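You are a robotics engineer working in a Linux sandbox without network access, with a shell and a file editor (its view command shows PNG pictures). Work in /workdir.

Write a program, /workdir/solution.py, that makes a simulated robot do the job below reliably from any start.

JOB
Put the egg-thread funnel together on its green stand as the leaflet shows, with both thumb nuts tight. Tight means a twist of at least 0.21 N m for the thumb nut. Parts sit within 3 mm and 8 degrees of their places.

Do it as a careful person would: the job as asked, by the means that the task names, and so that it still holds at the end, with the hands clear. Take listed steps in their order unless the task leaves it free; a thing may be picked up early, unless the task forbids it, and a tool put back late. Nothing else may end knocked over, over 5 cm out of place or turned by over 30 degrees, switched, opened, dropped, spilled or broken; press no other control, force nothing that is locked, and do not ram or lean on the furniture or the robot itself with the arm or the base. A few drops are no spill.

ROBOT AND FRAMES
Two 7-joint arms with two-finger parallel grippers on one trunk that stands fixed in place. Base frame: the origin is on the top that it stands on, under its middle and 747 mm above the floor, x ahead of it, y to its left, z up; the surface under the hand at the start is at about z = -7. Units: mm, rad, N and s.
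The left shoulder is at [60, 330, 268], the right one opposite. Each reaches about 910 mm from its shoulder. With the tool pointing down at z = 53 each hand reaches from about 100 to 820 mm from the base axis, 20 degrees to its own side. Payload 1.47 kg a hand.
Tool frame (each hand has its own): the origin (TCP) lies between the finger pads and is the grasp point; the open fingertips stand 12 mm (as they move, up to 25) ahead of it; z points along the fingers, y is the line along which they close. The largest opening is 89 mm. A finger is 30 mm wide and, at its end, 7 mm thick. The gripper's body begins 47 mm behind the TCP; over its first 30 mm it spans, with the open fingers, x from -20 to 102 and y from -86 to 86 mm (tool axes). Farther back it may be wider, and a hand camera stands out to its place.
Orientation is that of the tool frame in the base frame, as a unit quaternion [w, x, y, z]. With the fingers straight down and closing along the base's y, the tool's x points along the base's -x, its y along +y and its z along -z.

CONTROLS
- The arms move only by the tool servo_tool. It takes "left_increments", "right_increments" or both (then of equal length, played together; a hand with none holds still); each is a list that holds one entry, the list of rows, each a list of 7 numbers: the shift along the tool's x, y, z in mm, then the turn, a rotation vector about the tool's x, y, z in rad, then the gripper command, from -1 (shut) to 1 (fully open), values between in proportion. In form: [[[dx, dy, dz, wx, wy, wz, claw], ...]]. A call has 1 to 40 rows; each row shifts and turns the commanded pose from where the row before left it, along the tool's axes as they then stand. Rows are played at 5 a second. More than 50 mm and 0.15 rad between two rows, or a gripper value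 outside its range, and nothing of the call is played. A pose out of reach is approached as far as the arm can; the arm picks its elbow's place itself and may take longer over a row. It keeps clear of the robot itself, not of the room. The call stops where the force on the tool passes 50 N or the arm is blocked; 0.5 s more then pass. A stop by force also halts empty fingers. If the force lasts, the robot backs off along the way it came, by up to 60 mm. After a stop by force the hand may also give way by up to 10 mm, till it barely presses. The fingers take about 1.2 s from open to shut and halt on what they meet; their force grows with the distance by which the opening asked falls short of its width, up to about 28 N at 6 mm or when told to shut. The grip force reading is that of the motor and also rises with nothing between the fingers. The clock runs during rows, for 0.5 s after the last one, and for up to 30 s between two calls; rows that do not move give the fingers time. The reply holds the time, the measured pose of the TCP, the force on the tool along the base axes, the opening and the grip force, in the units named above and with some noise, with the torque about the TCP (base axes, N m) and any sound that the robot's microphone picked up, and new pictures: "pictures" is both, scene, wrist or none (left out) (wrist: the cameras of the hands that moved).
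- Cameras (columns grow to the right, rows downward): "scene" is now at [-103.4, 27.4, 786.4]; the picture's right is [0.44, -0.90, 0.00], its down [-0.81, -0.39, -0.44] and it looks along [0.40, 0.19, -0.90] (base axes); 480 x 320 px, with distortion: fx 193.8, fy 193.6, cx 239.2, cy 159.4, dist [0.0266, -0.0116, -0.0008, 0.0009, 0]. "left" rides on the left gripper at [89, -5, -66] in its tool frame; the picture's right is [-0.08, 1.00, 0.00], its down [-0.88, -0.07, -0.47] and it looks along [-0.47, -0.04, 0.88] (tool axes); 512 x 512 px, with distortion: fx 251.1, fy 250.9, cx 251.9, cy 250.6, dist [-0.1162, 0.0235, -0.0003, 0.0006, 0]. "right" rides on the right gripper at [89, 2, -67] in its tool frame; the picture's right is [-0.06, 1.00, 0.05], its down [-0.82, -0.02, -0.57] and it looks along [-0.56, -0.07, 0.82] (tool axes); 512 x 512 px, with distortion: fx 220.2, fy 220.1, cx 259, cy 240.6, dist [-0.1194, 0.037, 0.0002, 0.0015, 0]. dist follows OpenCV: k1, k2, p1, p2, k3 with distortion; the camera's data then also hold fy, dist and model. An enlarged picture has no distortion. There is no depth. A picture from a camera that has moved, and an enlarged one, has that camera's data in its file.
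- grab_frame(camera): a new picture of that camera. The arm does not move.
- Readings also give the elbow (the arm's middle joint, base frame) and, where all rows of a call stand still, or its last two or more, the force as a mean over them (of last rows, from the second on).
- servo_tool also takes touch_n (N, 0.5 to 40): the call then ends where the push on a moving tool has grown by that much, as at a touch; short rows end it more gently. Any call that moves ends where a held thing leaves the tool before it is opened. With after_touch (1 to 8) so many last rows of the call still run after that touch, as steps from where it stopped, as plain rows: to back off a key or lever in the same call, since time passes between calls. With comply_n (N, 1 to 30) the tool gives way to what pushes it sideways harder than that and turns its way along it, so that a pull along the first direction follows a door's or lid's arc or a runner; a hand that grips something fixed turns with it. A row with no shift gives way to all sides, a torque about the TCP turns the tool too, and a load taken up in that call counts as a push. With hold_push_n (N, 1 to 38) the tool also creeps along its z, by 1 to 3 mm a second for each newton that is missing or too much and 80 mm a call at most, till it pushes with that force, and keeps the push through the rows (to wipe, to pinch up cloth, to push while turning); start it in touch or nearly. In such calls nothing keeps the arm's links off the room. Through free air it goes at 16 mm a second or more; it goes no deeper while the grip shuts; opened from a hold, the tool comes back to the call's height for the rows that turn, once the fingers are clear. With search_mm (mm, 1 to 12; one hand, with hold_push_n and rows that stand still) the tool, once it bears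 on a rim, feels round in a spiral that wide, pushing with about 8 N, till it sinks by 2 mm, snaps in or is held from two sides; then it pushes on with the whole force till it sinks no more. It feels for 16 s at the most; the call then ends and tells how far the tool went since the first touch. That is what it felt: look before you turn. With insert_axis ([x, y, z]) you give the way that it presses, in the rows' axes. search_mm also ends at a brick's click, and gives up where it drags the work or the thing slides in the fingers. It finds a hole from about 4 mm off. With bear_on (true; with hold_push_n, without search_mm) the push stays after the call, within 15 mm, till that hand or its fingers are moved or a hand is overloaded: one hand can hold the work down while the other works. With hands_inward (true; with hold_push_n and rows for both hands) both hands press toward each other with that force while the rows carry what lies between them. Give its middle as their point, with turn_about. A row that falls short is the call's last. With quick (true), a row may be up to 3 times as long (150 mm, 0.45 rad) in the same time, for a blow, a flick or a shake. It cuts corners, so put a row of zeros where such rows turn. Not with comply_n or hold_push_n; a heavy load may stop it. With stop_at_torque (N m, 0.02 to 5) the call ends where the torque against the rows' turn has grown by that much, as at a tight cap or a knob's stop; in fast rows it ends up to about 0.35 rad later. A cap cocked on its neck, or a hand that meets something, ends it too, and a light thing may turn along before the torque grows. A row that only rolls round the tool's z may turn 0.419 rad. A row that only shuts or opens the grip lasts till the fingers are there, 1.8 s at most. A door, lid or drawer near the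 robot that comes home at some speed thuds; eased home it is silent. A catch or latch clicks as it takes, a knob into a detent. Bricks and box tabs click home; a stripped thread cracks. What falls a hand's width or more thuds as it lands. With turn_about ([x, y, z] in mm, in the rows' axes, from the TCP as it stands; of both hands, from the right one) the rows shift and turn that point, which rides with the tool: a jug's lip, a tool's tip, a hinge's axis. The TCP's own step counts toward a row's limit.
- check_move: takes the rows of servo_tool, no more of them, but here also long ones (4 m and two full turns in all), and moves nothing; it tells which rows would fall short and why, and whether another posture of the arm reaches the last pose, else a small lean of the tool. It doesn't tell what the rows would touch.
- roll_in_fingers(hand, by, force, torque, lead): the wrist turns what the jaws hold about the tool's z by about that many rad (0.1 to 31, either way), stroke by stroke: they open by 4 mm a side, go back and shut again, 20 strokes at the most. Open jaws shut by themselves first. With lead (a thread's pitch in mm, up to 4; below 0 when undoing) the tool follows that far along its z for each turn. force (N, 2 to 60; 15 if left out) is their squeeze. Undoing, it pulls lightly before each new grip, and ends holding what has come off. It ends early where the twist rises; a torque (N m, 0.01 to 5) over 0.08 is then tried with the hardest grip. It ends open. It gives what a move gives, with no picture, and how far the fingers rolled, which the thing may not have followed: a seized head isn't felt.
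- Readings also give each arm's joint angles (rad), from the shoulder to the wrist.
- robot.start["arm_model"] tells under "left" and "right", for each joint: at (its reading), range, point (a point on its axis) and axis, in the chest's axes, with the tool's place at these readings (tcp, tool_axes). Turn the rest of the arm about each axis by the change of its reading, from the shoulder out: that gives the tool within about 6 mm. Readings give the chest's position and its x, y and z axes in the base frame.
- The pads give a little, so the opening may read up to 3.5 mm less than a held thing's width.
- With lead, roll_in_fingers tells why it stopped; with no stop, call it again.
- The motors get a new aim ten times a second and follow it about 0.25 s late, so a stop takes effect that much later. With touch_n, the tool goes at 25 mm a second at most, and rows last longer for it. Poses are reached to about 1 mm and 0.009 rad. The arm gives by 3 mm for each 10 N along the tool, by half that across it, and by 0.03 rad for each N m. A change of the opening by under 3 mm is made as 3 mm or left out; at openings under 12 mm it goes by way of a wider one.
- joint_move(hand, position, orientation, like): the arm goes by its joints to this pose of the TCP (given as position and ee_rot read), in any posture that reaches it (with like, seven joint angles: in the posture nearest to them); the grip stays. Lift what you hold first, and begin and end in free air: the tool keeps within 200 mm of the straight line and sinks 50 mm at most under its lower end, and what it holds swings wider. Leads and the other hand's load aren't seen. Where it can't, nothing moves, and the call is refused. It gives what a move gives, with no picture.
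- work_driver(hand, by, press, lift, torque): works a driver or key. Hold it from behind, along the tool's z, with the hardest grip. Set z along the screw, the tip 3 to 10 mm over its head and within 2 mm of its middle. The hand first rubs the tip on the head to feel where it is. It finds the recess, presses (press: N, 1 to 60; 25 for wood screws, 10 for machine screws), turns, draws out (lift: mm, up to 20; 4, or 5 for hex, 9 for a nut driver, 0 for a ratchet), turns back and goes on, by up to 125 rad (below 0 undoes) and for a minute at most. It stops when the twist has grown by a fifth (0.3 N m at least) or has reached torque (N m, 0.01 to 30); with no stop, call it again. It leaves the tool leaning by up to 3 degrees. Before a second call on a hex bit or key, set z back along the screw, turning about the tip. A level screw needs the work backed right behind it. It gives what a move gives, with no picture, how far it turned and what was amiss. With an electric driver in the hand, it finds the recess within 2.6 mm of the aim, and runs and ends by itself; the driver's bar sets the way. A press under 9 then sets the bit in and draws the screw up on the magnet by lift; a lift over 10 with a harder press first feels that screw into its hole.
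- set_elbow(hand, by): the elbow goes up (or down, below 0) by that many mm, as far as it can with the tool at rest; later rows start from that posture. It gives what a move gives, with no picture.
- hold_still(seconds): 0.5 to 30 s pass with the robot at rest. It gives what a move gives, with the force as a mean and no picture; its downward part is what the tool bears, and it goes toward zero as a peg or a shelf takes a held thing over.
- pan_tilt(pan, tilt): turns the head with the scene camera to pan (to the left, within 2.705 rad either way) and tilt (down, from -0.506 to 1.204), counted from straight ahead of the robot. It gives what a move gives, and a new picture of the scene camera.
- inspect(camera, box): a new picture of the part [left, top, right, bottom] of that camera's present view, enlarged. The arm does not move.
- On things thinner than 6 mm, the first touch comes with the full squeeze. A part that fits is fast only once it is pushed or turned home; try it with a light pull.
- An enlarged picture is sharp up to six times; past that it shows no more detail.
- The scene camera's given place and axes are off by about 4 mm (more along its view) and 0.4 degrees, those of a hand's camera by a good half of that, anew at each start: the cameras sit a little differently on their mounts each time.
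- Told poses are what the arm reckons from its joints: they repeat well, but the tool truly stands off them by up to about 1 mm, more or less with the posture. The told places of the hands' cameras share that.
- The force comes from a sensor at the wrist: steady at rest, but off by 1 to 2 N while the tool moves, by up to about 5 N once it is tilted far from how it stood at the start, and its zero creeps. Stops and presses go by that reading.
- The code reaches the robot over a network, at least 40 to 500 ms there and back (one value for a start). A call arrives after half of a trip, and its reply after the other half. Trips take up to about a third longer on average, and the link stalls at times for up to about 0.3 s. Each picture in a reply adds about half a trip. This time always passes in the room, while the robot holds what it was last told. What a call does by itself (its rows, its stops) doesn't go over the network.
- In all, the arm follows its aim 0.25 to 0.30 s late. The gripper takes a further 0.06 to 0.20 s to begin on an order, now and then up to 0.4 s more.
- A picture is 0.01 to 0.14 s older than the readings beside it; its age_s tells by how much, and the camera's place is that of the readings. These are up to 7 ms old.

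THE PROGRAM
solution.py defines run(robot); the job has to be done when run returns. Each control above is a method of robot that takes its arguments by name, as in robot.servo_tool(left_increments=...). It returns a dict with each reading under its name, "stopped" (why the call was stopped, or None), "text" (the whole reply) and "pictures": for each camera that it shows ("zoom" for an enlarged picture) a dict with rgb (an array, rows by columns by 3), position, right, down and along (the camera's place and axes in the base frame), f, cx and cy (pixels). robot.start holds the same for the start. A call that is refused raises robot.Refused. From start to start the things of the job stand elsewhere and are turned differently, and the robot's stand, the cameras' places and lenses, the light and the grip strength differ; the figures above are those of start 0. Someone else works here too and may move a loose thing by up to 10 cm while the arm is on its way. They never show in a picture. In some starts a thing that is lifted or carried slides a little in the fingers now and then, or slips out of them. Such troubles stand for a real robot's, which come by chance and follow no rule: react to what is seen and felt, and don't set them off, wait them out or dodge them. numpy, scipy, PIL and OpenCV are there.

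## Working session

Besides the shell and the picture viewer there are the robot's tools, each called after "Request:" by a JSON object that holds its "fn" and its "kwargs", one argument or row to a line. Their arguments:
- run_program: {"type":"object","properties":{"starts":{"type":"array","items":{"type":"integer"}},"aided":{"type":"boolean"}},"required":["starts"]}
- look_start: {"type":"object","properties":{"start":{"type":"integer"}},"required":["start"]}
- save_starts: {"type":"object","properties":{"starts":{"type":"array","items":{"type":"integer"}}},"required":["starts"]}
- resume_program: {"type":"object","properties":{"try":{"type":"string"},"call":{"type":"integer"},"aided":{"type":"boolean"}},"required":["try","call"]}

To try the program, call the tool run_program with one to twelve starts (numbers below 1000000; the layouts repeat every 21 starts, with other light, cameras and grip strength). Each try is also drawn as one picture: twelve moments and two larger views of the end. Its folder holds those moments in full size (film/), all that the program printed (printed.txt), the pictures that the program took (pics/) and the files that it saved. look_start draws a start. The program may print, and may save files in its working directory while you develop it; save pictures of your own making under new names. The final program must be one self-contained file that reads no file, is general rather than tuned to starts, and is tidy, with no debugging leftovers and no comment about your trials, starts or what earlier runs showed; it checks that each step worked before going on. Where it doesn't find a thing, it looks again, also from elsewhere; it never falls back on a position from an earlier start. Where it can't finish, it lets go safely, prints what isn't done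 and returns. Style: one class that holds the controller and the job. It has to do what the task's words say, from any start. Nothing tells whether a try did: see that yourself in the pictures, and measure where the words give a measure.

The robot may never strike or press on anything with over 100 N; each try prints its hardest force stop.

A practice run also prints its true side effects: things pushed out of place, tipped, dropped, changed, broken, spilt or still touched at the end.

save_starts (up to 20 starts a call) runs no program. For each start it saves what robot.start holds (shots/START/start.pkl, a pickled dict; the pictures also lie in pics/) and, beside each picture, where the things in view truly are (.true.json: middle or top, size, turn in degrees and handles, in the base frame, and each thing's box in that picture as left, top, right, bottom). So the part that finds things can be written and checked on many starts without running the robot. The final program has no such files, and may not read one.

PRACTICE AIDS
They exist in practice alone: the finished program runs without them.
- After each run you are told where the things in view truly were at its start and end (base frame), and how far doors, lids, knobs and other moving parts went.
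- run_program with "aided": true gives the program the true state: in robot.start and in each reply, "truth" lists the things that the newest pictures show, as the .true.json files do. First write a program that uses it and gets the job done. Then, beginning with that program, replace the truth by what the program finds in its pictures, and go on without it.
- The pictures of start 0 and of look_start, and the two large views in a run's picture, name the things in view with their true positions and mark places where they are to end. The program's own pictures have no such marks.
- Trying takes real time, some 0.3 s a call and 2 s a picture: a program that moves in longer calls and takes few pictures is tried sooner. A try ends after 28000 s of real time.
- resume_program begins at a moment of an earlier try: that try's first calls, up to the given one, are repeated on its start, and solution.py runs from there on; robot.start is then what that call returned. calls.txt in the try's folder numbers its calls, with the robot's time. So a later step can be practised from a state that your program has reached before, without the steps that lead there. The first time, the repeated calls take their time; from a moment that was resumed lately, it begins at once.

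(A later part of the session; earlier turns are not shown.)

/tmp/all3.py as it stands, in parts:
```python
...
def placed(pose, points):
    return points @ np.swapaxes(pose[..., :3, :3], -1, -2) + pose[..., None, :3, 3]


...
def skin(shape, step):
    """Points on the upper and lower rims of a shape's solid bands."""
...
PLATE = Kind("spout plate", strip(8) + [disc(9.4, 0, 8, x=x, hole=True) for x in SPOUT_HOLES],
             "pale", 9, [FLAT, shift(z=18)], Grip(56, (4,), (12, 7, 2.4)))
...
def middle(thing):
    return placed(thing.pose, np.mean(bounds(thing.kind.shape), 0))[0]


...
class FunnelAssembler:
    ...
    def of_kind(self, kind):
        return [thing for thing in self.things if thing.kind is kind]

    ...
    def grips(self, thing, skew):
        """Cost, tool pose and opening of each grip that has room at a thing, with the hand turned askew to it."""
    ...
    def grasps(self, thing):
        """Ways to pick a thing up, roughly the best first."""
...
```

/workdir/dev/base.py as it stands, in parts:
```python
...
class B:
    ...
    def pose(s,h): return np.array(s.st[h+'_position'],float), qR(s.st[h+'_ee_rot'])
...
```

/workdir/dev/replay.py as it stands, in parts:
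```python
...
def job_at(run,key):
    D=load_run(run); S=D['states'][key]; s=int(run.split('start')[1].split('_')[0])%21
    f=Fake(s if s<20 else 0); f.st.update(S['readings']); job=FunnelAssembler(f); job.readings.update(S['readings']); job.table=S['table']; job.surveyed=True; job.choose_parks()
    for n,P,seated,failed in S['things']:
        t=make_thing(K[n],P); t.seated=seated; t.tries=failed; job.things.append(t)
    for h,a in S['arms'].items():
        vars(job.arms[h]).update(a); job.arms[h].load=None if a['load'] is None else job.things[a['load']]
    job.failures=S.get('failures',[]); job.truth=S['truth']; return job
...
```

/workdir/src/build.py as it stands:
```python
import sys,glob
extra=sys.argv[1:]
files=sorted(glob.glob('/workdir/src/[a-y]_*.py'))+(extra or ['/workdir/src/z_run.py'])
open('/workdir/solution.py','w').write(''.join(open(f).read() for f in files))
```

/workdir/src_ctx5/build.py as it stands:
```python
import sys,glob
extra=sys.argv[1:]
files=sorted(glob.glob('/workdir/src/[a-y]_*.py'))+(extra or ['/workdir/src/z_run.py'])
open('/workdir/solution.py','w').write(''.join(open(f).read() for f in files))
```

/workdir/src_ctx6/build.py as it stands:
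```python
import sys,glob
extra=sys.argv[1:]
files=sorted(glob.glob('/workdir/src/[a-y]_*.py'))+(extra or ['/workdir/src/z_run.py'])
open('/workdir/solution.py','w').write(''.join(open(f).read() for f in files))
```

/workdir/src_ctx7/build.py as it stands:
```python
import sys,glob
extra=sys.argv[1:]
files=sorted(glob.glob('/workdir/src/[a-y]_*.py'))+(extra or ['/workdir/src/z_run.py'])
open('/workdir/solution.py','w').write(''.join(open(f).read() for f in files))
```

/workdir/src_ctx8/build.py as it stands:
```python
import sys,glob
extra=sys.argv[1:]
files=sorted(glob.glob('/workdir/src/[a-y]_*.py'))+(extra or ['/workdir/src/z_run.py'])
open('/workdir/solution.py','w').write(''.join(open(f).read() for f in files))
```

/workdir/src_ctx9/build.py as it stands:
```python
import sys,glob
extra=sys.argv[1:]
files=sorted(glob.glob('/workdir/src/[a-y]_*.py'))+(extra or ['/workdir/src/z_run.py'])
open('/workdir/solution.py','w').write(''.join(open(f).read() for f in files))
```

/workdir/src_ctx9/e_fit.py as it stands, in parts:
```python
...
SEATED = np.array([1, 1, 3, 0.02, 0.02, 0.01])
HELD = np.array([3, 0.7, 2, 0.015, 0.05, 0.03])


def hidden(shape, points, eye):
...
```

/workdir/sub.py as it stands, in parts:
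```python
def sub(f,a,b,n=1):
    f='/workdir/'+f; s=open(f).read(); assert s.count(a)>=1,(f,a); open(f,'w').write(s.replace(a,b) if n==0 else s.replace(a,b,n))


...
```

```bash
cd /workdir && cat runs/049_start225/log.txt | cut -c1-150
```

```text
474 do_step thumb nut t 797
474 seat thumb nut p-0 ^4 t 797
484   fit sight_host stand sup 0.78 moved [1.1 0.5 0.1] [-0.  -0.   0.2] err [0.7 0.5 0.1] tilt 0.0/0
485   fit sight_load thumb nut sup 0.73 moved [-0.9 -0.4  1.2] [-0.2  0.2  0. ] err [-1.4 -0.1  2.1] tilt 0.2/0
485 OFFSET (2, 0, 0)
487   lower left 5.3 False [-0.8, -1.0, 0.8] [0.1, -0.1, -0.01]
488   roll [ 1 True [278.3  64.2 140.8] [ 1.1  0.1  0.   2.2 -0.   0.9  0.6] [-0.8, -2.2, 4.8] [0.05, -0.03, 0.0]
488   thread [278.3  64.2 140.8] [-0.8, -2.2, 4.8]
489   thread [277.5  64.4 145.5] [-0.5, -0.5, -0.3]
489   ERROR the thumb nut didn't take the thread
489 do_step thumb nut t 821
490 seat thumb nut p-0 ^0 t 826
496   fit sight_host stand sup 0.85 moved [ 0.   0.1 -0. ] [ 0. -0.  0.] err [0.7 0.7 0.1] tilt 0.0/0
497   fit sight_load thumb nut sup 0.74 moved [ 0.4 -0.1  0.6] [0.2 0.1 0. ] err [-0.1  1.1  2.3] tilt 0.4/0
497 OFFSET (0, 2.5, 0)
499   lower left 10.9 False [-0.4, -0.7, 0.6] [0.04, 0.0, 0.01]
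500   thread [276.1  65.4 139.7] [-2.3, -10.2, 6.0]
501   thread [276.1  65.3 139.7] [-0.2, -0.8, 0.1]
501 let_go w 29.5 f 28.1 z 148.8 t 844
503   thread [276.7  64.4 141.1] [-0.2, -0.8, -0.1]
513   roll [ 5 True [275.2  66.7 141.5] [ 0.8  0.1  0.3  2.2 -0.   0.8  2.2] [-2.8, 5.2, 0.4] [0.12, 0.05, 0.02]
529   roll [ 9 True [275.4  66.5 138.4] [ 0.7  0.1  0.4  2.3 -0.   0.8  2.2] [-1.7, 4.5, 0.5] [0.27, 0.09, 0.03]
545   roll [ 13 True [275.4  66.2 136.9] [ 0.6  0.1  0.4  2.3 -0.   0.8  2.2] [-1.6, 4.7, 0.4] [0.11, -0.08, 0.03]
557   STOP servo_tool stopped in row 11 (right hand): the torque grew by the amount asked; the commanded pose is now the measured one
557   roll [ 16 False [274.6  65.4 135.3] [ 0.6  0.1  0.5  2.3 -0.   0.8  1. ] [-1.2, 0.8, 0.2] [0.22, -0.06, -0.2]
561   tighten [0.08, -0.13, 0.24]
562   tighten [0.04, -0.12, 0.3]
563   tighten [0.13, 0.04, 0.32]
564   tighten [0.15, -0.08, 0.36]
565   tighten [0.14, 0.0, 0.34]
566   tighten [0.12, -0.03, 0.37]
567   tighten [0.05, -0.08, 0.28]
568   tighten [0.0, -0.11, 0.27]
569   tighten [0.05, -0.1, 0.3]
570   tighten [0.02, -0.08, 0.29]
571   tighten [0.07, -0.02, 0.25]
572   tighten [0.08, -0.12, 0.25]
573   tighten [0.05, -0.14, 0.22]
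574   tighten [0.0, -0.15, 0.23]
575   tighten [-0.07, -0.2, 0.14]
576   tighten [0.07, -0.04, 0.27]
577   tighten [0.13, -0.05, 0.28]
578   tighten [0.02, -0.12, 0.26]
579   tighten [-0.03, -0.16, 0.2]
580   tighten [-0.12, -0.25, 0.2]
580 let_go w 29.5 f 27.6 z 143.1 t 1033
583   fit sight_host stand sup 0.90 moved [-0.3 -0.   0. ] [0. 0. 0.] err [0.4 0.6 0.2] tilt 0.0/0
584   fit check_seat thumb nut sup 0.70 moved [1.  0.3 1.4] [0.4 0.1 0. ] err [1.  0.5 2.5] tilt 0.4/0
584 RESULT True
```

```bash
cd /workdir && python src/build.py && awk 'length>120{print FILENAME": "FNR": "length": "$0}' src/[a-z]_*.py; python -m pyflakes solution.py 2>&1 | head; python -m pycodestyle --max-line-length=120 solution.py 2>&1 | head
```

```text
src/g_find.py: 71: 122:         errors = fit(things, views, self.screens(*things), slack, (2.5, 1.5, 0.8), mount_slack=np.repeat((2.5, 0.004), 3))
src/g_find.py: 76: 122:         """Lays a thing on the table in the way of resting that it is nearest to, if it is no farther off than a limit."""
src/g_find.py: 144: 121:         """Places round a place where a thing may be, on the table, on other things or as it last was, the best first."""
python3.13: No module named pyflakes
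python3.13: No module named pycodestyle
```

```bash
cd /workdir && python - <<'EOF'
from sub import sub, between
sub('src/g_find.py','slack, (2.5, 1.5, 0.8), mount_slack=np.repeat((2.5, 0.004), 3))','slack, (2.5, 1.5, 0.8), mount_slack=MOUNTED)')
sub('src/e_fit.py','HELD = np.array([3, 0.7, 2, 0.015, 0.05, 0.03])\n','HELD = np.array([3, 0.7, 2, 0.015, 0.05, 0.03])\nMOUNTED = np.array([2.5, 2.5, 2.5, 0.004, 0.004, 0.004])\n')
sub('src/g_find.py','Lays a thing on the table in the way of resting that it is nearest to, if it is no farther off than a limit.','Lays a thing on the table in its nearest way of resting, if that is no farther off than a limit.')
sub('src/g_find.py','Places round a place where a thing may be, on the table, on other things or as it last was, the best first.','Where round a place a thing may be, on the table, on other things or as it last was, the best first.')
EOF
python src/build.py dev/dbg.py; python - <<'EOF'
print([(s,s%21) for s in (315,316,317,319,320,322,323,324,325,326,327,328)])
EOF
```

```text
[(315, 0), (316, 1), (317, 2), (319, 4), (320, 5), (322, 7), (323, 8), (324, 9), (325, 10), (326, 11), (327, 12), (328, 13)]
```

Request:
{"fn": "run_program", "kwargs": {
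  "starts": [315,316,317,319,322,323,324,326],
  "aided": true
}}

```text
start 315: the program ran to its end; ended at 1231 s after 681 calls; force stops 0; side effects: none; picture: runs/050_start315/film.png
truly, at the start (base frame, mm): drip pan middle [485.0, 44.0, 6.0], turned 91.0 degrees; spout plate middle [120.0, 567.0, 15.0], turned 67.0 degrees; gasket middle [199.0, 524.0, 13.0], turned 60.0 degrees; copper funnel middle [352.0, 483.0, 23.0], turned -101.0 degrees; brass spout middle [178.0, -290.0, -2.0], turned -12.0 degrees; brass spout middle [360.0, 169.0, -2.0], turned -36.0 degrees; brass spout middle [171.0, 258.0, -2.0], turned -179.0 degrees; brass spout middle [132.0, -88.0, -2.0], turned 157.0 degrees; brass spout middle [289.0, -240.0, -2.0], turned 72.0 degrees; yolk sieve middle [320.0, -44.0, 11.0], turned 102.0 degrees; funnel lid middle [450.0, -125.0, 9.0], turned 7.0 degrees; thumb nut middle [192.0, -197.0, 3.0], turned 90.0 degrees; thumb nut middle [50.0, -90.0, 3.0], turned -33.0 degrees; leaflet middle [638.0, 264.0, 125.0], turned -86.0 degrees; plate rest middle [159.0, 537.0, 2.0], turned -112.0 degrees; spout rack middle [171.0, -2.0, 11.0], turned -65.0 degrees
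truly, at the end (base frame, mm): drip pan middle [252.0, 217.0, 20.0], turned 95.0 degrees; spout plate middle [253.0, 218.0, 92.0], turned 95.0 degrees; gasket middle [253.0, 217.0, 98.0], turned -85.0 degrees; copper funnel middle [253.0, 217.0, 130.0], turned -85.0 degrees; yolk sieve middle [253.0, 217.0, 153.0], turned 95.0 degrees; funnel lid middle [253.0, 216.0, 180.0], turned -86.0 degrees; thumb nut middle [244.0, 323.0, 113.0], turned 74.0 degrees; thumb nut middle [262.0, 112.0, 113.0], turned -47.0 degrees; plate rest middle [159.0, 537.0, 2.0], turned -112.0 degrees
Trying again: the left hand was stopped: stopped in row 6 (left hand): the held thing left the tool; the commanded pose is now the measured one.
Trying again: the spout plate isn't in the fingers.
Trying again: the left hand fell short.
The funnel is together.
calls 679 clock 1231.3

start 316: the program ran to its end; ended at 1143 s after 621 calls; force stops 0; side effects: none; picture: runs/050_start316/film.png
truly, at the start (base frame, mm): drip pan middle [277.0, -186.0, 9.0], turned -91.0 degrees; spout plate middle [207.0, 446.0, 18.0], turned 91.0 degrees; gasket middle [318.0, 419.0, 16.0], turned 98.0 degrees; copper funnel middle [473.0, 347.0, 26.0], turned -82.0 degrees; brass spout middle [376.0, 142.0, 1.0], turned -24.0 degrees; brass spout middle [448.0, -43.0, 1.0], turned 125.0 degrees; brass spout middle [421.0, 135.0, 1.0], turned -20.0 degrees; brass spout middle [438.0, -293.0, 1.0], turned -135.0 degrees; brass spout middle [171.0, -200.0, 21.0], turned 96.0 degrees; yolk sieve middle [351.0, -98.0, 14.0], turned -89.0 degrees; funnel lid middle [348.0, -252.0, 12.0], turned -103.0 degrees; thumb nut middle [252.0, -298.0, 6.0], turned -120.0 degrees;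 thumb nut middle [180.0, -331.0, 6.0], turned -28.0 degrees; funnel stand middle [266.0, 102.0, 55.0], turned -98.0 degrees; leaflet middle [614.0, -40.0, 128.0], turned -103.0 degrees; plate rest middle [271.0, 426.0, 5.0], turned -96.0 degrees
truly, at the end (base frame, mm): drip pan middle [266.0, 101.0, 23.0], turned 82.0 degrees; spout plate middle [266.0, 102.0, 95.0], turned -98.0 degrees; gasket middle [266.0, 102.0, 101.0], turned 82.0 degrees; copper funnel middle [266.0, 101.0, 133.0], turned 82.0 degrees; yolk sieve middle [266.0, 102.0, 156.0], turned 82.0 degrees; funnel lid middle [266.0, 103.0, 183.0], turned 82.0 degrees; thumb nut middle [280.0, 207.0, 116.0], turned -100.0 degrees; thumb nut middle [251.0, -3.0, 116.0], turned -2.0 degrees; plate rest middle [271.0, 426.0, 5.0], turned -97.0 degrees
The funnel is together.
calls 619 clock 1143.0

start 317: the program ran to its end; ended at 1199 s after 664 calls; force stops 0; side effects: none; picture: runs/050_start317/film.png
truly, at the start (base frame, mm): drip pan middle [423.0, 29.0, 10.0], turned 101.0 degrees; spout plate middle [237.0, 509.0, 19.0], turned 64.0 degrees; gasket middle [339.0, 480.0, 17.0], turned 78.0 degrees; copper funnel middle [487.0, 457.0, 27.0], turned -64.0 degrees; brass spout middle [514.0, 261.0, 2.0], turned 1.0 degrees; brass spout middle [403.0, 152.0, 2.0], turned -170.0 degrees; brass spout middle [186.0, -246.0, 2.0], turned 169.0 degrees; brass spout middle [115.0, -174.0, 2.0], turned 85.0 degrees; brass spout middle [482.0, -64.0, 2.0], turned 119.0 degrees; yolk sieve middle [448.0, -221.0, 15.0], turned -142.0 degrees; funnel lid middle [346.0, -45.0, 13.0], turned 79.0 degrees; thumb nut middle [221.0, -259.0, 7.0], turned -122.0 degrees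; thumb nut middle [142.0, 92.0, 7.0], turned 168.0 degrees; funnel stand middle [304.0, 198.0, 56.0], turned -96.0 degrees; spout rack middle [213.0, -107.0, 15.0], turned -45.0 degrees; leaflet middle [649.0, 56.0, 130.0], turned -95.0 degrees
truly, at the end (base frame, mm): drip pan middle [304.0, 198.0, 24.0], turned 84.0 degrees; spout plate middle [304.0, 197.0, 96.0], turned 84.0 degrees; gasket middle [303.0, 198.0, 102.0], turned -96.0 degrees; copper funnel middle [304.0, 198.0, 134.0], turned 84.0 degrees; brass spout middle [299.0, 151.0, 90.0], turned -34.0 degrees; brass spout middle [307.0, 220.0, 90.0], turned -82.0 degrees; brass spout middle [309.0, 244.0, 90.0], turned -81.0 degrees; brass spout middle [305.0, 197.0, 90.0], turned -126.0 degrees; brass spout middle [302.0, 174.0, 90.0], turned -136.0 degrees; yolk sieve middle [305.0, 198.0, 157.0], turned 84.0 degrees; funnel lid middle [306.0, 197.0, 184.0], turned 84.0 degrees; thumb nut middle [292.0, 93.0, 117.0], turned -144.0 degrees; thumb nut middle [315.0, 304.0, 117.0], turned -86.0 degrees
Trying again: the drip pan stopped 5 mm above its seat.
Trying again: the left hand was stopped: stopped in row 11 (left hand): the held thing left the tool; the commanded pose is now the measured one.
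Trying again: the spout isn't in the fingers.
The funnel is together.
calls 664 clock 1198.7

start 319: the program ran to its end; ended at 741 s after 444 calls; force stops 0; side effects: none; picture: runs/050_start319/film.png
truly, at the start (base frame, mm): drip pan middle [445.0, -166.0, 11.0], turned 18.0 degrees; spout plate middle [188.0, 524.0, 20.0], turned 83.0 degrees; gasket middle [282.0, 527.0, 18.0], turned 95.0 degrees; copper funnel middle [495.0, 442.0, 28.0], turned -118.0 degrees; brass spout middle [273.0, -267.0, 3.0], turned -102.0 degrees; brass spout middle [410.0, 213.0, 3.0], turned -80.0 degrees; brass spout middle [64.0, -172.0, 3.0], turned -98.0 degrees; brass spout middle [122.0, -216.0, 3.0], turned 97.0 degrees; yolk sieve middle [434.0, 52.0, 16.0], turned -109.0 degrees; funnel lid middle [312.0, -65.0, 14.0], turned -85.0 degrees; thumb nut middle [169.0, -44.0, 8.0], turned -155.0 degrees; thumb nut middle [334.0, -221.0, 8.0], turned -131.0 degrees; funnel stand middle [298.0, 200.0, 57.0], turned -96.0 degrees; leaflet middle [686.0, 236.0, 130.0], turned -102.0 degrees; spout rack middle [233.0, -60.0, 16.0], turned -96.0 degrees; plate rest middle [241.0, 522.0, 7.0], turned -86.0 degrees
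truly, at the end (base frame, mm): drip pan middle [297.0, 201.0, 25.0], turned -97.0 degrees; spout plate middle [298.0, 199.0, 97.0], turned -97.0 degrees; gasket middle [281.0, 528.0, 18.0], turned 95.0 degrees; copper funnel middle [495.0, 442.0, 28.0], turned -118.0 degrees; brass spout middle [-5.0, -160.0, 18.0], turned -159.0 degrees; brass spout middle [293.0, 153.0, 91.0], turned 167.0 degrees; yolk sieve middle [434.0, 52.0, 16.0], turned -109.0 degrees; funnel lid middle [312.0, -65.0, 14.0], turned -85.0 degrees; thumb nut middle [169.0, -44.0, 8.0], turned -155.0 degrees; thumb nut middle [334.0, -221.0, 8.0], turned -131.0 degrees; funnel stand middle [298.0, 200.0, 57.0], turned -96.0 degrees; spout rack middle [233.0, -60.0, 16.0], turned -96.0 degrees; plate rest middle [240.0, 522.0, 7.0], turned -86.0 degrees
Trying again: the spout has slid in the fingers.
Trying again: no free way for the left arm.
Trying again: the right hand was stopped: stopped in row 15 (right hand): the held thing left the tool; the commanded pose is now the measured one.
Trying again: the spout isn't in the fingers.
The spout wasn't found.
The spout wasn't found.
Traceback (most recent call last):
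  File "solution.py", line 1928, in run
    else: job.assemble()
          ~~~~~~~~~~~~^^
  File "solution.py", line 1806, in assemble
    while steps and self.persist(self.do_step, steps[0], rounds=40):
                    ~~~~~~~~~~~~^^^^^^^^^^^^^^^^^^^^^^^^^^^^^^^^^^^
  File "solution.py", line 1787, in persist
    if self.readings["clock"] < deadline and work(*arguments):
                                             ~~~~^^^^^^^^^^^^
  File "solution.py", line 1869, in g
    try: return f(*a,**k)
                ~^^^^^^^^
  File "solution.py", line 1764, in do_step
    self.find_again(step.host if self.missing(step.host) else step.kind)
    ~~~~~~~~~~~~~~~^^^^^^^^^^^^^^^^^^^^^^^^^^^^^^^^^^^^^^^^^^^^^^^^^^^^^
  File "solution.py", line 1898, in spy_find
    if misses[0]>=2: raise KeyError('dev stop: not found twice')
                     ^^^^^^^^^^^^^^^^^^^^^^^^^^^^^^^^^^^^^^^^^^^
KeyError: 'dev stop: not found twice'

calls 442 clock 740.6

start 322: the program ran to its end; ended at 2174 s after 1143 calls; force stops 0; side effects: none; picture: runs/050_start322/film.png
truly, at the start (base frame, mm): drip pan middle [327.0, -79.0, 8.0], turned 84.0 degrees; gasket middle [204.0, 549.0, 15.0], turned 96.0 degrees; copper funnel middle [397.0, 562.0, 25.0], turned -82.0 degrees; brass spout middle [176.0, -83.0, 0.0], turned -68.0 degrees; brass spout middle [173.0, -141.0, 0.0], turned 159.0 degrees; brass spout middle [490.0, -112.0, 0.0], turned -167.0 degrees; brass spout middle [153.0, 214.0, 0.0], turned 7.0 degrees; yolk sieve middle [425.0, 149.0, 13.0], turned -98.0 degrees; funnel lid middle [405.0, -116.0, 11.0], turned -93.0 degrees; thumb nut middle [558.0, -46.0, 5.0], turned 52.0 degrees; thumb nut middle [93.0, -132.0, 5.0], turned 168.0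 degrees; leaflet middle [600.0, 268.0, 127.0], turned -83.0 degrees; spout rack middle [249.0, -42.0, 13.0], turned -91.0 degrees; funnel stand middle [256.0, 231.0, 54.0], turned -86.0 degrees; plate rest middle [158.0, 540.0, 4.0], turned -82.0 degrees
truly, at the end (base frame, mm): drip pan middle [257.0, 230.0, 22.0], turned 95.0 degrees; spout plate middle [257.0, 231.0, 94.0], turned 94.0 degrees; gasket middle [256.0, 231.0, 100.0], turned -86.0 degrees; copper funnel middle [257.0, 231.0, 132.0], turned -86.0 degrees; brass spout middle [257.0, 231.0, 88.0], turned -58.0 degrees; brass spout middle [256.0, 254.0, 88.0], turned -26.0 degrees; yolk sieve middle [256.0, 230.0, 155.0], turned 94.0 degrees; funnel lid middle [256.0, 231.0, 182.0], turned -85.0 degrees; thumb nut middle [264.0, 125.0, 115.0], turned 74.0 degrees; thumb nut middle [248.0, 337.0, 115.0], turned 172.0 degrees
Trying again: the left hand was stopped: stopped in row 8 (left hand): the held thing left the tool; the commanded pose is now the measured one.
Trying again: the drip pan isn't in the fingers.
Trying again: the left hand was stopped: stopped in row 3 (left hand): the held thing left the tool; the commanded pose is now the measured one.
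Trying again: the spout plate isn't in the fingers.
Trying again: the spout plate was pushed out to make room for a grip.
Trying again: the spout plate was pushed out to make room for a grip.
Trying again: the fingers met something at the spout plate.
Trying again: the spout plate was pushed out to make room for a grip.
Trying again: the spout plate was pushed out to make room for a grip.
Trying again: the spout plate was pushed out to make room for a grip.
Trying again: the spout plate was pushed out to make room for a grip.
Trying again: the spout plate was pushed out to make room for a grip.
Trying again: the spout plate was pushed out to make room for a grip.
Trying again: the spout plate was pushed out to make room for a grip.
Trying again: the spout plate was pushed out to make room for a grip.
Trying again: the right hand fell short.
Trying again: the spout isn't in the fingers.
Trying again: the spout isn't where it was.
Trying again: the gasket has slid in the fingers.
Trying again: the left hand was stopped: stopped in row 5 (left hand): the held thing left the tool; the commanded pose is now the measured one.
Trying again: the gasket isn't in the fingers.
Trying again: the sieve isn't where it was.
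Trying again: the sieve has slid in the fingers.
The funnel is together.
calls 1143 clock 2174.2

start 323: the program ran to its end; ended at 1095 s after 629 calls; force stops 0; side effects: none; picture: runs/050_start323/film.png
truly, at the start (base frame, mm): drip pan middle [300.0, -143.0, 5.0], turned -100.0 degrees; spout plate middle [209.0, 476.0, 14.0], turned -138.0 degrees; gasket middle [277.0, 413.0, 12.0], turned -140.0 degrees; copper funnel middle [481.0, 422.0, 22.0], turned -103.0 degrees; brass spout middle [473.0, 155.0, -3.0], turned 46.0 degrees; brass spout middle [402.0, -227.0, -3.0], turned -170.0 degrees; brass spout middle [57.0, -227.0, -3.0], turned -108.0 degrees; brass spout middle [135.0, -50.0, -3.0], turned 80.0 degrees; brass spout middle [494.0, -5.0, -3.0], turned -135.0 degrees; yolk sieve middle [397.0, -67.0, 10.0], turned -81.0 degrees; funnel lid middle [423.0, -368.0, 8.0], turned 1.0 degrees; thumb nut middle [517.0, -222.0, 2.0], turned 31.0 degrees; thumb nut middle [463.0, -166.0, 2.0], turned 153.0 degrees; leaflet middle [655.0, 51.0, 124.0], turned -103.0 degrees; funnel stand middle [292.0, 104.0, 51.0], turned -100.0 degrees; spout rack middle [211.0, -151.0, 18.0], turned -100.0 degrees
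truly, at the end (base frame, mm): drip pan middle [291.0, 103.0, 19.0], turned 80.0 degrees; spout plate middle [292.0, 103.0, 91.0], turned -100.0 degrees; gasket middle [292.0, 104.0, 96.0], turned 80.0 degrees; copper funnel middle [292.0, 104.0, 128.0], turned 80.0 degrees; brass spout middle [293.0, 103.0, 85.0], turned -70.0 degrees; brass spout middle [297.0, 126.0, 85.0], turned -81.0 degrees; brass spout middle [300.0, 148.0, 85.0], turned -55.0 degrees; brass spout middle [288.0, 81.0, 85.0], turned -69.0 degrees; brass spout middle [285.0, 58.0, 85.0], turned -93.0 degrees; yolk sieve middle [292.0, 104.0, 151.0], turned -100.0 degrees; funnel lid middle [292.0, 105.0, 178.0], turned -100.0 degrees; thumb nut middle [310.0, 208.0, 111.0], turned -164.0 degrees; thumb nut middle [273.0, 0.0, 111.0], turned -108.0 degrees
Trying again: the left arm was stopped: stopped (left hand): the held thing left the tool; the commanded pose is now the measured one.
Trying again: the spout isn't in the fingers.
Trying again: no free way for the left arm.
Trying again: the sieve has slid in the fingers.
The funnel is together.
calls 629 clock 1094.9

start 324: the program ran to its end; ended at 1301 s after 625 calls; force stops 0; side effects: none; picture: runs/050_start324/film.png
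truly, at the start (base frame, mm): drip pan middle [228.0, -340.0, 8.0], turned 100.0 degrees; spout plate middle [207.0, 518.0, 17.0], turned 66.0 degrees; gasket middle [302.0, 498.0, 15.0], turned 81.0 degrees; copper funnel middle [451.0, 388.0, 25.0], turned 71.0 degrees; brass spout middle [163.0, 171.0, 1.0], turned -36.0 degrees; brass spout middle [452.0, -185.0, 1.0], turned -108.0 degrees; brass spout middle [113.0, -92.0, 1.0], turned -27.0 degrees; brass spout middle [418.0, -234.0, 1.0], turned -7.0 degrees; brass spout middle [342.0, -157.0, 1.0], turned -70.0 degrees; yolk sieve middle [400.0, -53.0, 13.0], turned -54.0 degrees; funnel lid middle [444.0, 162.0, 11.0], turned 115.0 degrees; thumb nut middle [95.0, -189.0, 5.0], turned -25.0 degrees; thumb nut middle [508.0, -97.0, 5.0], turned -11.0 degrees; leaflet middle [667.0, 162.0, 128.0], turned -100.0 degrees; spout rack middle [258.0, -90.0, 13.0], turned -87.0 degrees; funnel stand middle [298.0, 203.0, 54.0], turned -94.0 degrees
truly, at the end (base frame, mm): drip pan middle [297.0, 203.0, 22.0], turned -94.0 degrees; spout plate middle [299.0, 202.0, 94.0], turned 86.0 degrees; gasket middle [298.0, 202.0, 100.0], turned 86.0 degrees; copper funnel middle [298.0, 203.0, 132.0], turned -94.0 degrees; yolk sieve middle [298.0, 202.0, 155.0], turned 87.0 degrees; funnel lid middle [298.0, 203.0, 182.0], turned 86.0 degrees; thumb nut middle [305.0, 309.0, 115.0], turned -47.0 degrees; thumb nut middle [291.0, 97.0, 115.0], turned 163.0 degrees
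Trying again: the funnel has slid in the fingers.
Trying again: the thumb nut isn't where it was.
The funnel is together.
calls 625 clock 1300.4

start 326: the program ran to its end; ended at 1272 s after 587 calls; force stops 0; side effects: none; picture: runs/050_start326/film.png
truly, at the start (base frame, mm): drip pan middle [396.0, -8.0, 7.0], turned -90.0 degrees; spout plate middle [97.0, 565.0, 16.0], turned 131.0 degrees; gasket middle [184.0, 611.0, 14.0], turned 128.0 degrees; copper funnel middle [370.0, 541.0, 24.0], turned -91.0 degrees; brass spout middle [582.0, 85.0, -1.0], turned -160.0 degrees; brass spout middle [530.0, -96.0, -1.0], turned 64.0 degrees; brass spout middle [342.0, 387.0, -1.0], turned -56.0 degrees; brass spout middle [213.0, -145.0, -1.0], turned 78.0 degrees; brass spout middle [326.0, -210.0, -1.0], turned -5.0 degrees; yolk sieve middle [393.0, 186.0, 12.0], turned 104.0 degrees; funnel lid middle [291.0, 17.0, 10.0], turned -83.0 degrees; thumb nut middle [526.0, -27.0, 4.0], turned -120.0 degrees; thumb nut middle [111.0, -43.0, 4.0], turned 74.0 degrees; spout rack middle [218.0, 21.0, 12.0], turned -84.0 degrees; leaflet middle [584.0, 369.0, 126.0], turned -92.0 degrees; funnel stand middle [225.0, 289.0, 53.0], turned -84.0 degrees
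truly, at the end (base frame, mm): drip pan middle [224.0, 288.0, 21.0], turned 96.0 degrees; spout plate middle [225.0, 288.0, 93.0], turned -84.0 degrees; gasket middle [224.0, 288.0, 99.0], turned 96.0 degrees; copper funnel middle [224.0, 288.0, 131.0], turned 96.0 degrees; yolk sieve middle [225.0, 288.0, 154.0], turned 96.0 degrees; funnel lid middle [225.0, 288.0, 181.0], turned -84.0 degrees; thumb nut middle [213.0, 394.0, 114.0], turned 14.0 degrees; thumb nut middle [236.0, 183.0, 114.0], turned 171.0 degrees; plate rest middle [144.0, 587.0, 3.0], turned -58.0 degrees
The funnel is together.
calls 584 clock 1271.4
```

```bash
cd /workdir && grep -n "ERROR" runs/050_start319/log.txt | cut -c1-150; awk '/STOP servo_tool.*right hand/{f=1} f' runs/050_start319/log.txt | grep -v "fit find_again" | cut -c1-170 | head -50; grep -B14 "STOP servo_tool.*right hand" runs/050_start319/log.txt | cut -c1-150
```

```text
41:171   ERROR the spout has slid in the fingers
64:213   ERROR no free way for the left arm
95:288   ERROR the right hand was stopped: stopped in row 15 (right hand): the held thing left the tool; the commanded pose is now the measured one
97:289   ERROR the spout isn't in the fingers
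288   STOP servo_tool stopped in row 15 (right hand): the held thing left the tool; the commanded pose is now the measured one
288   ERROR the right hand was stopped: stopped in row 15 (right hand): the held thing left the tool; the commanded pose is now the measured one
288 do_step spout t 463
289   ERROR the spout isn't in the fingers
289 do_step spout t 464
289 find_again spout t 464
298   adopt [('-0.45', [-21.0, -163.0, -0.0], False)] []
302   adopt [('-1.78', [-3.0, -173.0, 3.0], False)] []
306   adopt [('-1.56', [216.0, -152.0, 39.0], False)] []
310   adopt [('-2.04', [10.0, -164.0, 23.0], False)] []
317   adopt [('-1.32', [241.0, 39.0, 24.0], False)] []
362   REFUSED joint_move it found no way there; nothing moved
369   adopt [('0.37', [-21.0, -159.0, 4.0], False)] []
378   adopt [('0.19', [301.0, 222.0, 83.0], False)] []
382   adopt [('-1.90', [-12.0, -174.0, 4.0], False)] []
382 find_again spout t 628
422   adopt [('0.15', [300.0, 225.0, 83.0], False)] []
426   adopt [('-0.53', [-3.0, -147.0, 0.0], False)] []
430   adopt [('-1.83', [1.0, -172.0, 3.0], False)] []
435   adopt [('-1.60', [268.0, -20.0, 22.0], False)] []
442   adopt [('-2.16', [257.0, 39.0, 24.0], False)] []
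442 Traceback (most recent call last):
  File "solution.py", line 1928, in run
    else: job.assemble()
          ~~~~~~~~~~~~^^
  File "solution.py", line 1806, in assemble
    while steps and self.persist(self.do_step, steps[0], rounds=40):
                    ~~~~~~~~~~~~^^^^^^^^^^^^^^^^^^^^^^^^^^^^^^^^^^^
  File "solution.py", line 1787, in persist
    if self.readings["clock"] < deadline and work(*arguments):
                                             ~~~~^^^^^^^^^^^^
  File "solution.py", line 1869, in g
    try: return f(*a,**k)
                ~^^^^^^^^
  File "solution.py", line 1764, in do_step
    self.find_again(step.host if self.missing(step.host) else step.kind)
    ~~~~~~~~~~~~~~~^^^^^^^^^^^^^^^^^^^^^^^^^^^^^^^^^^^^^^^^^^^^^^^^^^^^^
  File "solution.py", line 1898, in spy_find
    if misses[0]>=2: raise KeyError('dev stop: not found twice')
                     ^^^^^^^^^^^^^^^^^^^^^^^^^^^^^^^^^^^^^^^^^^^
KeyError: 'dev stop: not found twice'

248   fit sight spout sup 0.61 moved [ 0.4 -0.5 -0.3] [ 0.   0.  -0.3] err [-0.1 -0.8 -0.2] tilt 79.4/79
252 do_step spout t 409
252 seat spout p-70 ^10 t 409
254   REFUSED joint_move it found no way there; nothing moved
265   fit sight_host spout plate sup 0.54 moved [-0.7  0.1 -0. ] [-0.   0.   0.1] err [0.4 0.4 0.2] tilt 0.0/0
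266   fit sight_load spout sup 0.77 moved [ 1.1  1.  -0.4] [ 1.1 -1.1  0.1] err [1.1 0.6 1.1] tilt 1.6/1
268   lower left 0.2 True [-0.4, 0.6, 0.2] [-0.01, -0.08, 0.11]
268 let_go w 15.3 f 27.6 z 127.0 t 431
271   fit sight_host spout plate sup 0.60 moved [0.3 0.  0. ] [-0.   0.  -0.1] err [0.7 0.4 0.2] tilt 0.0/0
272   fit check_seat spout sup 0.64 moved [0.  0.  0.8] [ 1.5 -2.3 -0. ] err [1.5 0.3 1.5] tilt 2.7/0
272 do_step spout t 435
272 pick spout [  62.7 -172.7    3.3] right p48 c7.7 w32 t 435
282   fit sight spout sup 0.67 moved [ 0.3  0.3 -0.2] [ 0.   0.  -0.7] err [-1.  -0.3  0.1] tilt 79.4/79
284   fit sight spout sup 0.69 moved [ 0.3 -0.  -0.1] [0.  0.  0.2] err [-0.7 -0.3 -0. ] tilt 79.4/79
288   STOP servo_tool stopped in row 15 (right hand): the held thing left the tool; the commanded pose is now the measured one
```

View /workdir/runs/050_start319/film.png

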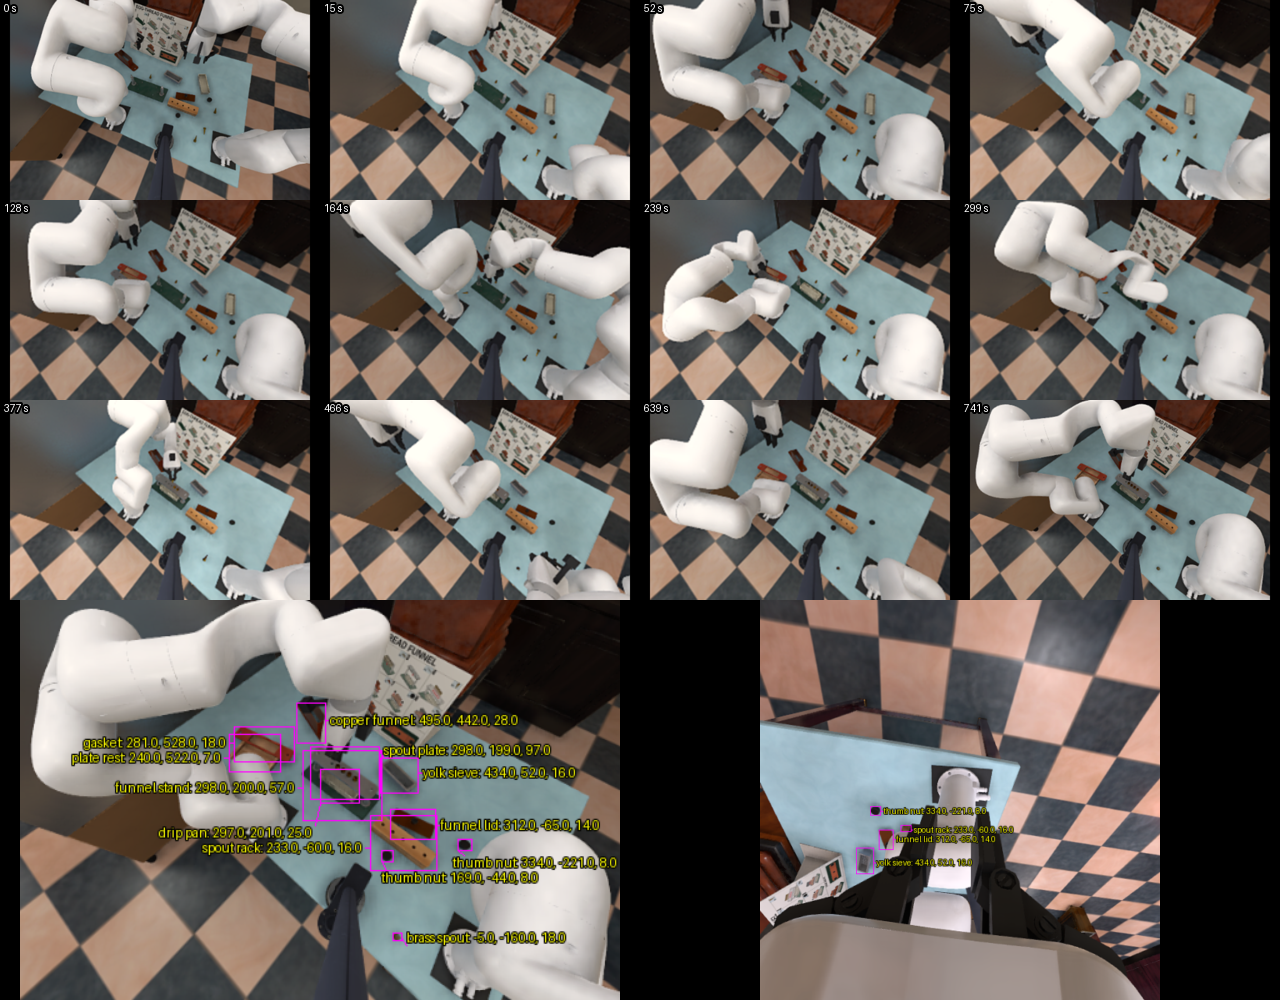

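```bash
cd /workdir && grep "push \|adopt\|ERROR\|pick spout plate" runs/050_start322/log.txt | cut -c1-170 | head -42; echo; grep -B12 -A12 "ERROR the drip pan stopped" runs/050_start317/log.txt | cut -c1-150; grep -B6 -A3 "fell short" runs/050_start315/log.txt | cut -c1-250
```

```text
108   ERROR the left hand was stopped: stopped in row 8 (left hand): the held thing left the tool; the commanded pose is now the measured one
109   ERROR the drip pan isn't in the fingers
126   adopt [('1.52', [328.0, -82.0, 11.0], True)] ['err [-0.6 -1.6  3. ] tilt 0.4/0']
154 pick spout plate [100.  531.8  17.2] left p0 c7.9 w72 t 278
173   ERROR the left hand was stopped: stopped in row 3 (left hand): the held thing left the tool; the commanded pose is now the measured one
174   ERROR the spout plate isn't in the fingers
187   adopt [('1.49', [341.0, 240.0, 0.0], True)] ['err [ 0.6 -0.4  1.3] tilt 1.0/0']
187 push spout plate [340.5 239.6  -0.8] left [-0.1  0.2 -1. ] w0 by [ 68.8 -12.7   0. ] t 334
194   ERROR the spout plate was pushed out to make room for a grip
206   adopt [('1.45', [347.0, 229.0, -0.0], True)] ['err [ 0.7 -0.3  0.7] tilt 0.4/0']
206 push spout plate [346.7 228.7  -0.8] left [-0.4 -0.2 -0.9] w0 by [39.5 14.4  0. ] t 378
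214   ERROR the spout plate was pushed out to make room for a grip
226   adopt [('1.50', [352.0, 241.0, 1.0], True)] ['err [ 0.6 -0.6  1.9] tilt 0.1/0']
226 pick spout plate [351.6 241.4  -0.8] left p0 c8.4 w64 t 421
234   ERROR the fingers met something at the spout plate
235 push spout plate [350.9 241.6  -0.7] left [-0.  -0.4 -0.9] w0 by [33.4 61.5  0. ] t 436
245   ERROR the spout plate was pushed out to make room for a grip
260   adopt [('1.57', [368.0, 271.0, -0.0], True)] ['err [ 0.5 -0.2  0.9] tilt 0.5/0']
260 push spout plate [368.5 270.8  -0.8] left [-0.1 -0.1 -1. ] w0 by [-4.5 69.9  0. ] t 494
268   ERROR the spout plate was pushed out to make room for a grip
281   adopt [('1.42', [376.0, 289.0, -1.0], True)] ['err [ 0.9 -1.1 -0.1] tilt 1.1/0']
281 push spout plate [375.9 288.9  -0.8] left [-0.4  0.5 -0.7] w0 by [-9.1 69.4  0. ] t 544
289   ERROR the spout plate was pushed out to make room for a grip
300   adopt [('1.46', [388.0, 303.0, 1.0], True)] ['err [ 0.9 -0.1  1.6] tilt 1.6/0']
300 push spout plate [387.8 302.9  -0.8] left [ 0.1 -0.2 -1. ] w0 by [-46.3  52.5   0. ] t 590
308   ERROR the spout plate was pushed out to make room for a grip
321   adopt [('1.52', [378.0, 301.0, -0.0], True)] ['err [-0.1 -0.6  0.5] tilt 2.7/0']
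321 push spout plate [378.  301.5  -0.8] left [-0.1  0.  -1. ] w0 by [-10.8  69.2   0. ] t 642
328   ERROR the spout plate was pushed out to make room for a grip
342   adopt [('1.43', [387.0, 312.0, 2.0], True)] ['err [ 0.2 -0.4  2.5] tilt 0.9/0']
342 push spout plate [387.1 311.6  -0.8] left [ 0.4  0.2 -0.9] w0 by [-45.   53.6   0. ] t 689
351   ERROR the spout plate was pushed out to make room for a grip
365   adopt [('1.41', [365.0, 316.0, -2.0], True)] ['err [ 1.1 -0.4 -1.1] tilt 2.6/0']
365 push spout plate [365.2 315.6  -0.8] left [-0.1 -0.6 -0.8] w0 by [-9.  69.4  0. ] t 746
375   ERROR the spout plate was pushed out to make room for a grip
388   adopt [('1.44', [363.0, 324.0, 1.0], True)] ['err [-0.3 -0.6  1.9] tilt 1.5/0']
388 push spout plate [362.8 324.4  -0.8] right [ 0.4  0.  -0.9] w0 by [ 4.6 69.8  0. ] t 796
400   ERROR the spout plate was pushed out to make room for a grip
421   adopt [('1.45', [363.0, 329.0, -2.0], True)] ['err [-0.3 -1.1 -0.9] tilt 0.5/0']
421 pick spout plate [362.8 328.9  -0.8] left p-0 c4.2 w72 t 868
510   ERROR the right hand fell short
582   ERROR the spout isn't in the fingers

123   fit sight drip pan sup 0.74 moved [ 0.1 -0.2  0.5] [ 0.  0. -0.] err [ 0.3 -0.4  0.6] tilt 0.0/0
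127 do_step drip pan t 247
127 seat drip pan p17 ^0 t 247
136   fit sight_host stand sup 0.57 moved [-0.5  0.4  0.1] [ 0.  -0.   0.1] err [-0.2  0.4  0.3] tilt 0.0/0
137   fit sight_load drip pan sup 0.69 moved [ 1.1 -0.4 -2.7] [-2.7  0.7  0.5] err [ 0.4 -1.   3.8] tilt 2.6/1
139   lower left 8.2 False [0.0, -1.5, -0.5] [0.03, -0.04, -0.04]
141   lower left 8.3 False [-0.3, -0.7, 0.1] [0.09, -0.03, 0.0]
143   lower left 8.3 False [0.5, 0.0, -1.0] [0.01, -0.06, 0.02]
145   lower left 15.2 False [0.6, -0.2, -0.5] [-0.01, -0.03, 0.03]
147   lower left 7.5 False [-0.3, 0.2, -0.3] [-0.05, -0.04, -0.02]
149   lower left 6.9 False [-0.2, -0.5, -0.7] [0.03, -0.01, 0.0]
151   lower left 6.2 False [-0.3, -1.1, -0.8] [0.01, -0.03, 0.01]
151   ERROR the drip pan stopped 5 mm above its seat
151 do_step drip pan t 285
152 seat drip pan p20 ^0 t 291
162   fit sight_host stand sup 0.55 moved [ 0.1 -0.2 -0.1] [ 0.  -0.  -0.1] err [-0.1  0.2  0.3] tilt 0.0/0
163   fit sight_load drip pan sup 0.75 moved [ 1.2 -0.1 -2.3] [-1.6  0.2 -0.5] err [-0.1 -0.5  1. ] tilt 1.4/2
165   lower left 7.6 False [0.3, -0.1, -1.2] [0.02, 0.05, -0.02]
167   lower left 7.9 False [0.3, -0.3, -1.2] [0.04, 0.05, -0.01]
169   lower left 8.2 False [0.4, -0.4, -1.2] [0.05, 0.06, -0.01]
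171   lower left 2.0 False [-0.2, -0.3, -1.2] [0.08, 0.05, -0.03]
171 let_go w 54.0 f 27.7 z 51.5 t 323
174   fit sight_host stand sup 0.43 moved [-0.3 -0.1 -0.1] [ 0. -0. -0.] err [-0.5  0.1  0.2] tilt 0.0/0
175   fit check_seat drip pan sup 0.68 moved [1.  0.2 0.4] [-0.3  0.3  0.1] err [-0.5  0.2  1.5] tilt 0.5/0
175 do_step spout plate t 327
186 do_step spout t 320
186 pick spout [ 177.2 -289.8   -1.3] left p21 c10.7 w32 t 320
193   fit sight spout sup 0.66 moved [ 0.4  0.5 -0.2] [-0.   0.   0.3] err [-0.4  0.7  0.5] tilt 79.4/79
194   SHORT left hand out of reach, approached as far as the arm can: row 3 (row 3: the arm would meet the robot's body; short by 4.0 mm and 0.0 rad)
195   fit sight spout sup 0.64 moved [ 1.1  0.8 -0.4] [-0.  0.  0.] err [0.7 1.5 0.1] tilt 79.4/79
197   SHORT left hand out of reach, approached as far as the arm can: row 4 (row 4: the arm would meet the robot's body; short by 4.0 mm and 0.0 rad)
197   ERROR the left hand fell short
197 do_step spout t 336
198 pick spout [169.8 257.4  -1.3] left p44 c9.8 w24 t 340
205   fit sight spout sup 0.66 moved [ 0.4 -0.8 -0.1] [ 0.   0.  -1.4] err [-0.8 -1.4  0.6] tilt 79.4/79
```

```bash
cd /workdir && export OMP_NUM_THREADS=1 OPENBLAS_NUM_THREADS=1 && cat > /tmp/t.py <<'EOF'
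exec(open('/workdir/dev/replay.py').read())
np.set_printoptions(precision=1,suppress=True,linewidth=200)
ims=[]
for n in (187,206,235,260,281,300,342,388):
    job=job_at('050_start322',(n,'push'))
    p=job.of_kind(PLATE)[0]
    g=job.grips(p,0); gr=list(islice(job.grasps(p),5))
    print(n,middle(p),np.degrees(np.arctan2(p.pose[1,0],p.pose[0,0])),len(g),[round(x.cost,1) for x in gr])
    im=np.full((400,320,3),255,np.uint8)
    for t in job.things:
        P=placed(t.pose,skin(t.kind.shape,4))
        for x,y,z in P: cv2.circle(im,(int((x-150)*0.8),int((550-y)*0.8)),1,(0,0,255) if t is p else (0,0,0))
    for t in job.truth: cv2.circle(im,(int((t['centre'][0]-150)*0.8),int((550-t['centre'][1])*0.8)),4,(255,0,0),-1)
    ims.append(im)
cv2.imwrite('/tmp/a.png',np.vstack([np.hstack(ims[:4]),np.hstack(ims[4:])]))
EOF
python /tmp/t.py
```

```text
187 [340.5 239.6  -0.8] 94.30579906838474 0 []
206 [346.7 228.7  -0.8] -88.9903388926822 0 []
235 [350.9 241.6  -0.7] 96.7403847100576 0 []
260 [368.5 270.8  -0.8] 111.40534906662124 20 []
281 [375.9 288.9  -0.8] 118.14414588907853 20 []
300 [387.8 302.9  -0.8] 111.30217615061372 20 []
342 [387.1 311.6  -0.8] 111.29445463397646 20 []
388 [362.8 324.4  -0.8] 110.97634379200151 20 []
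```

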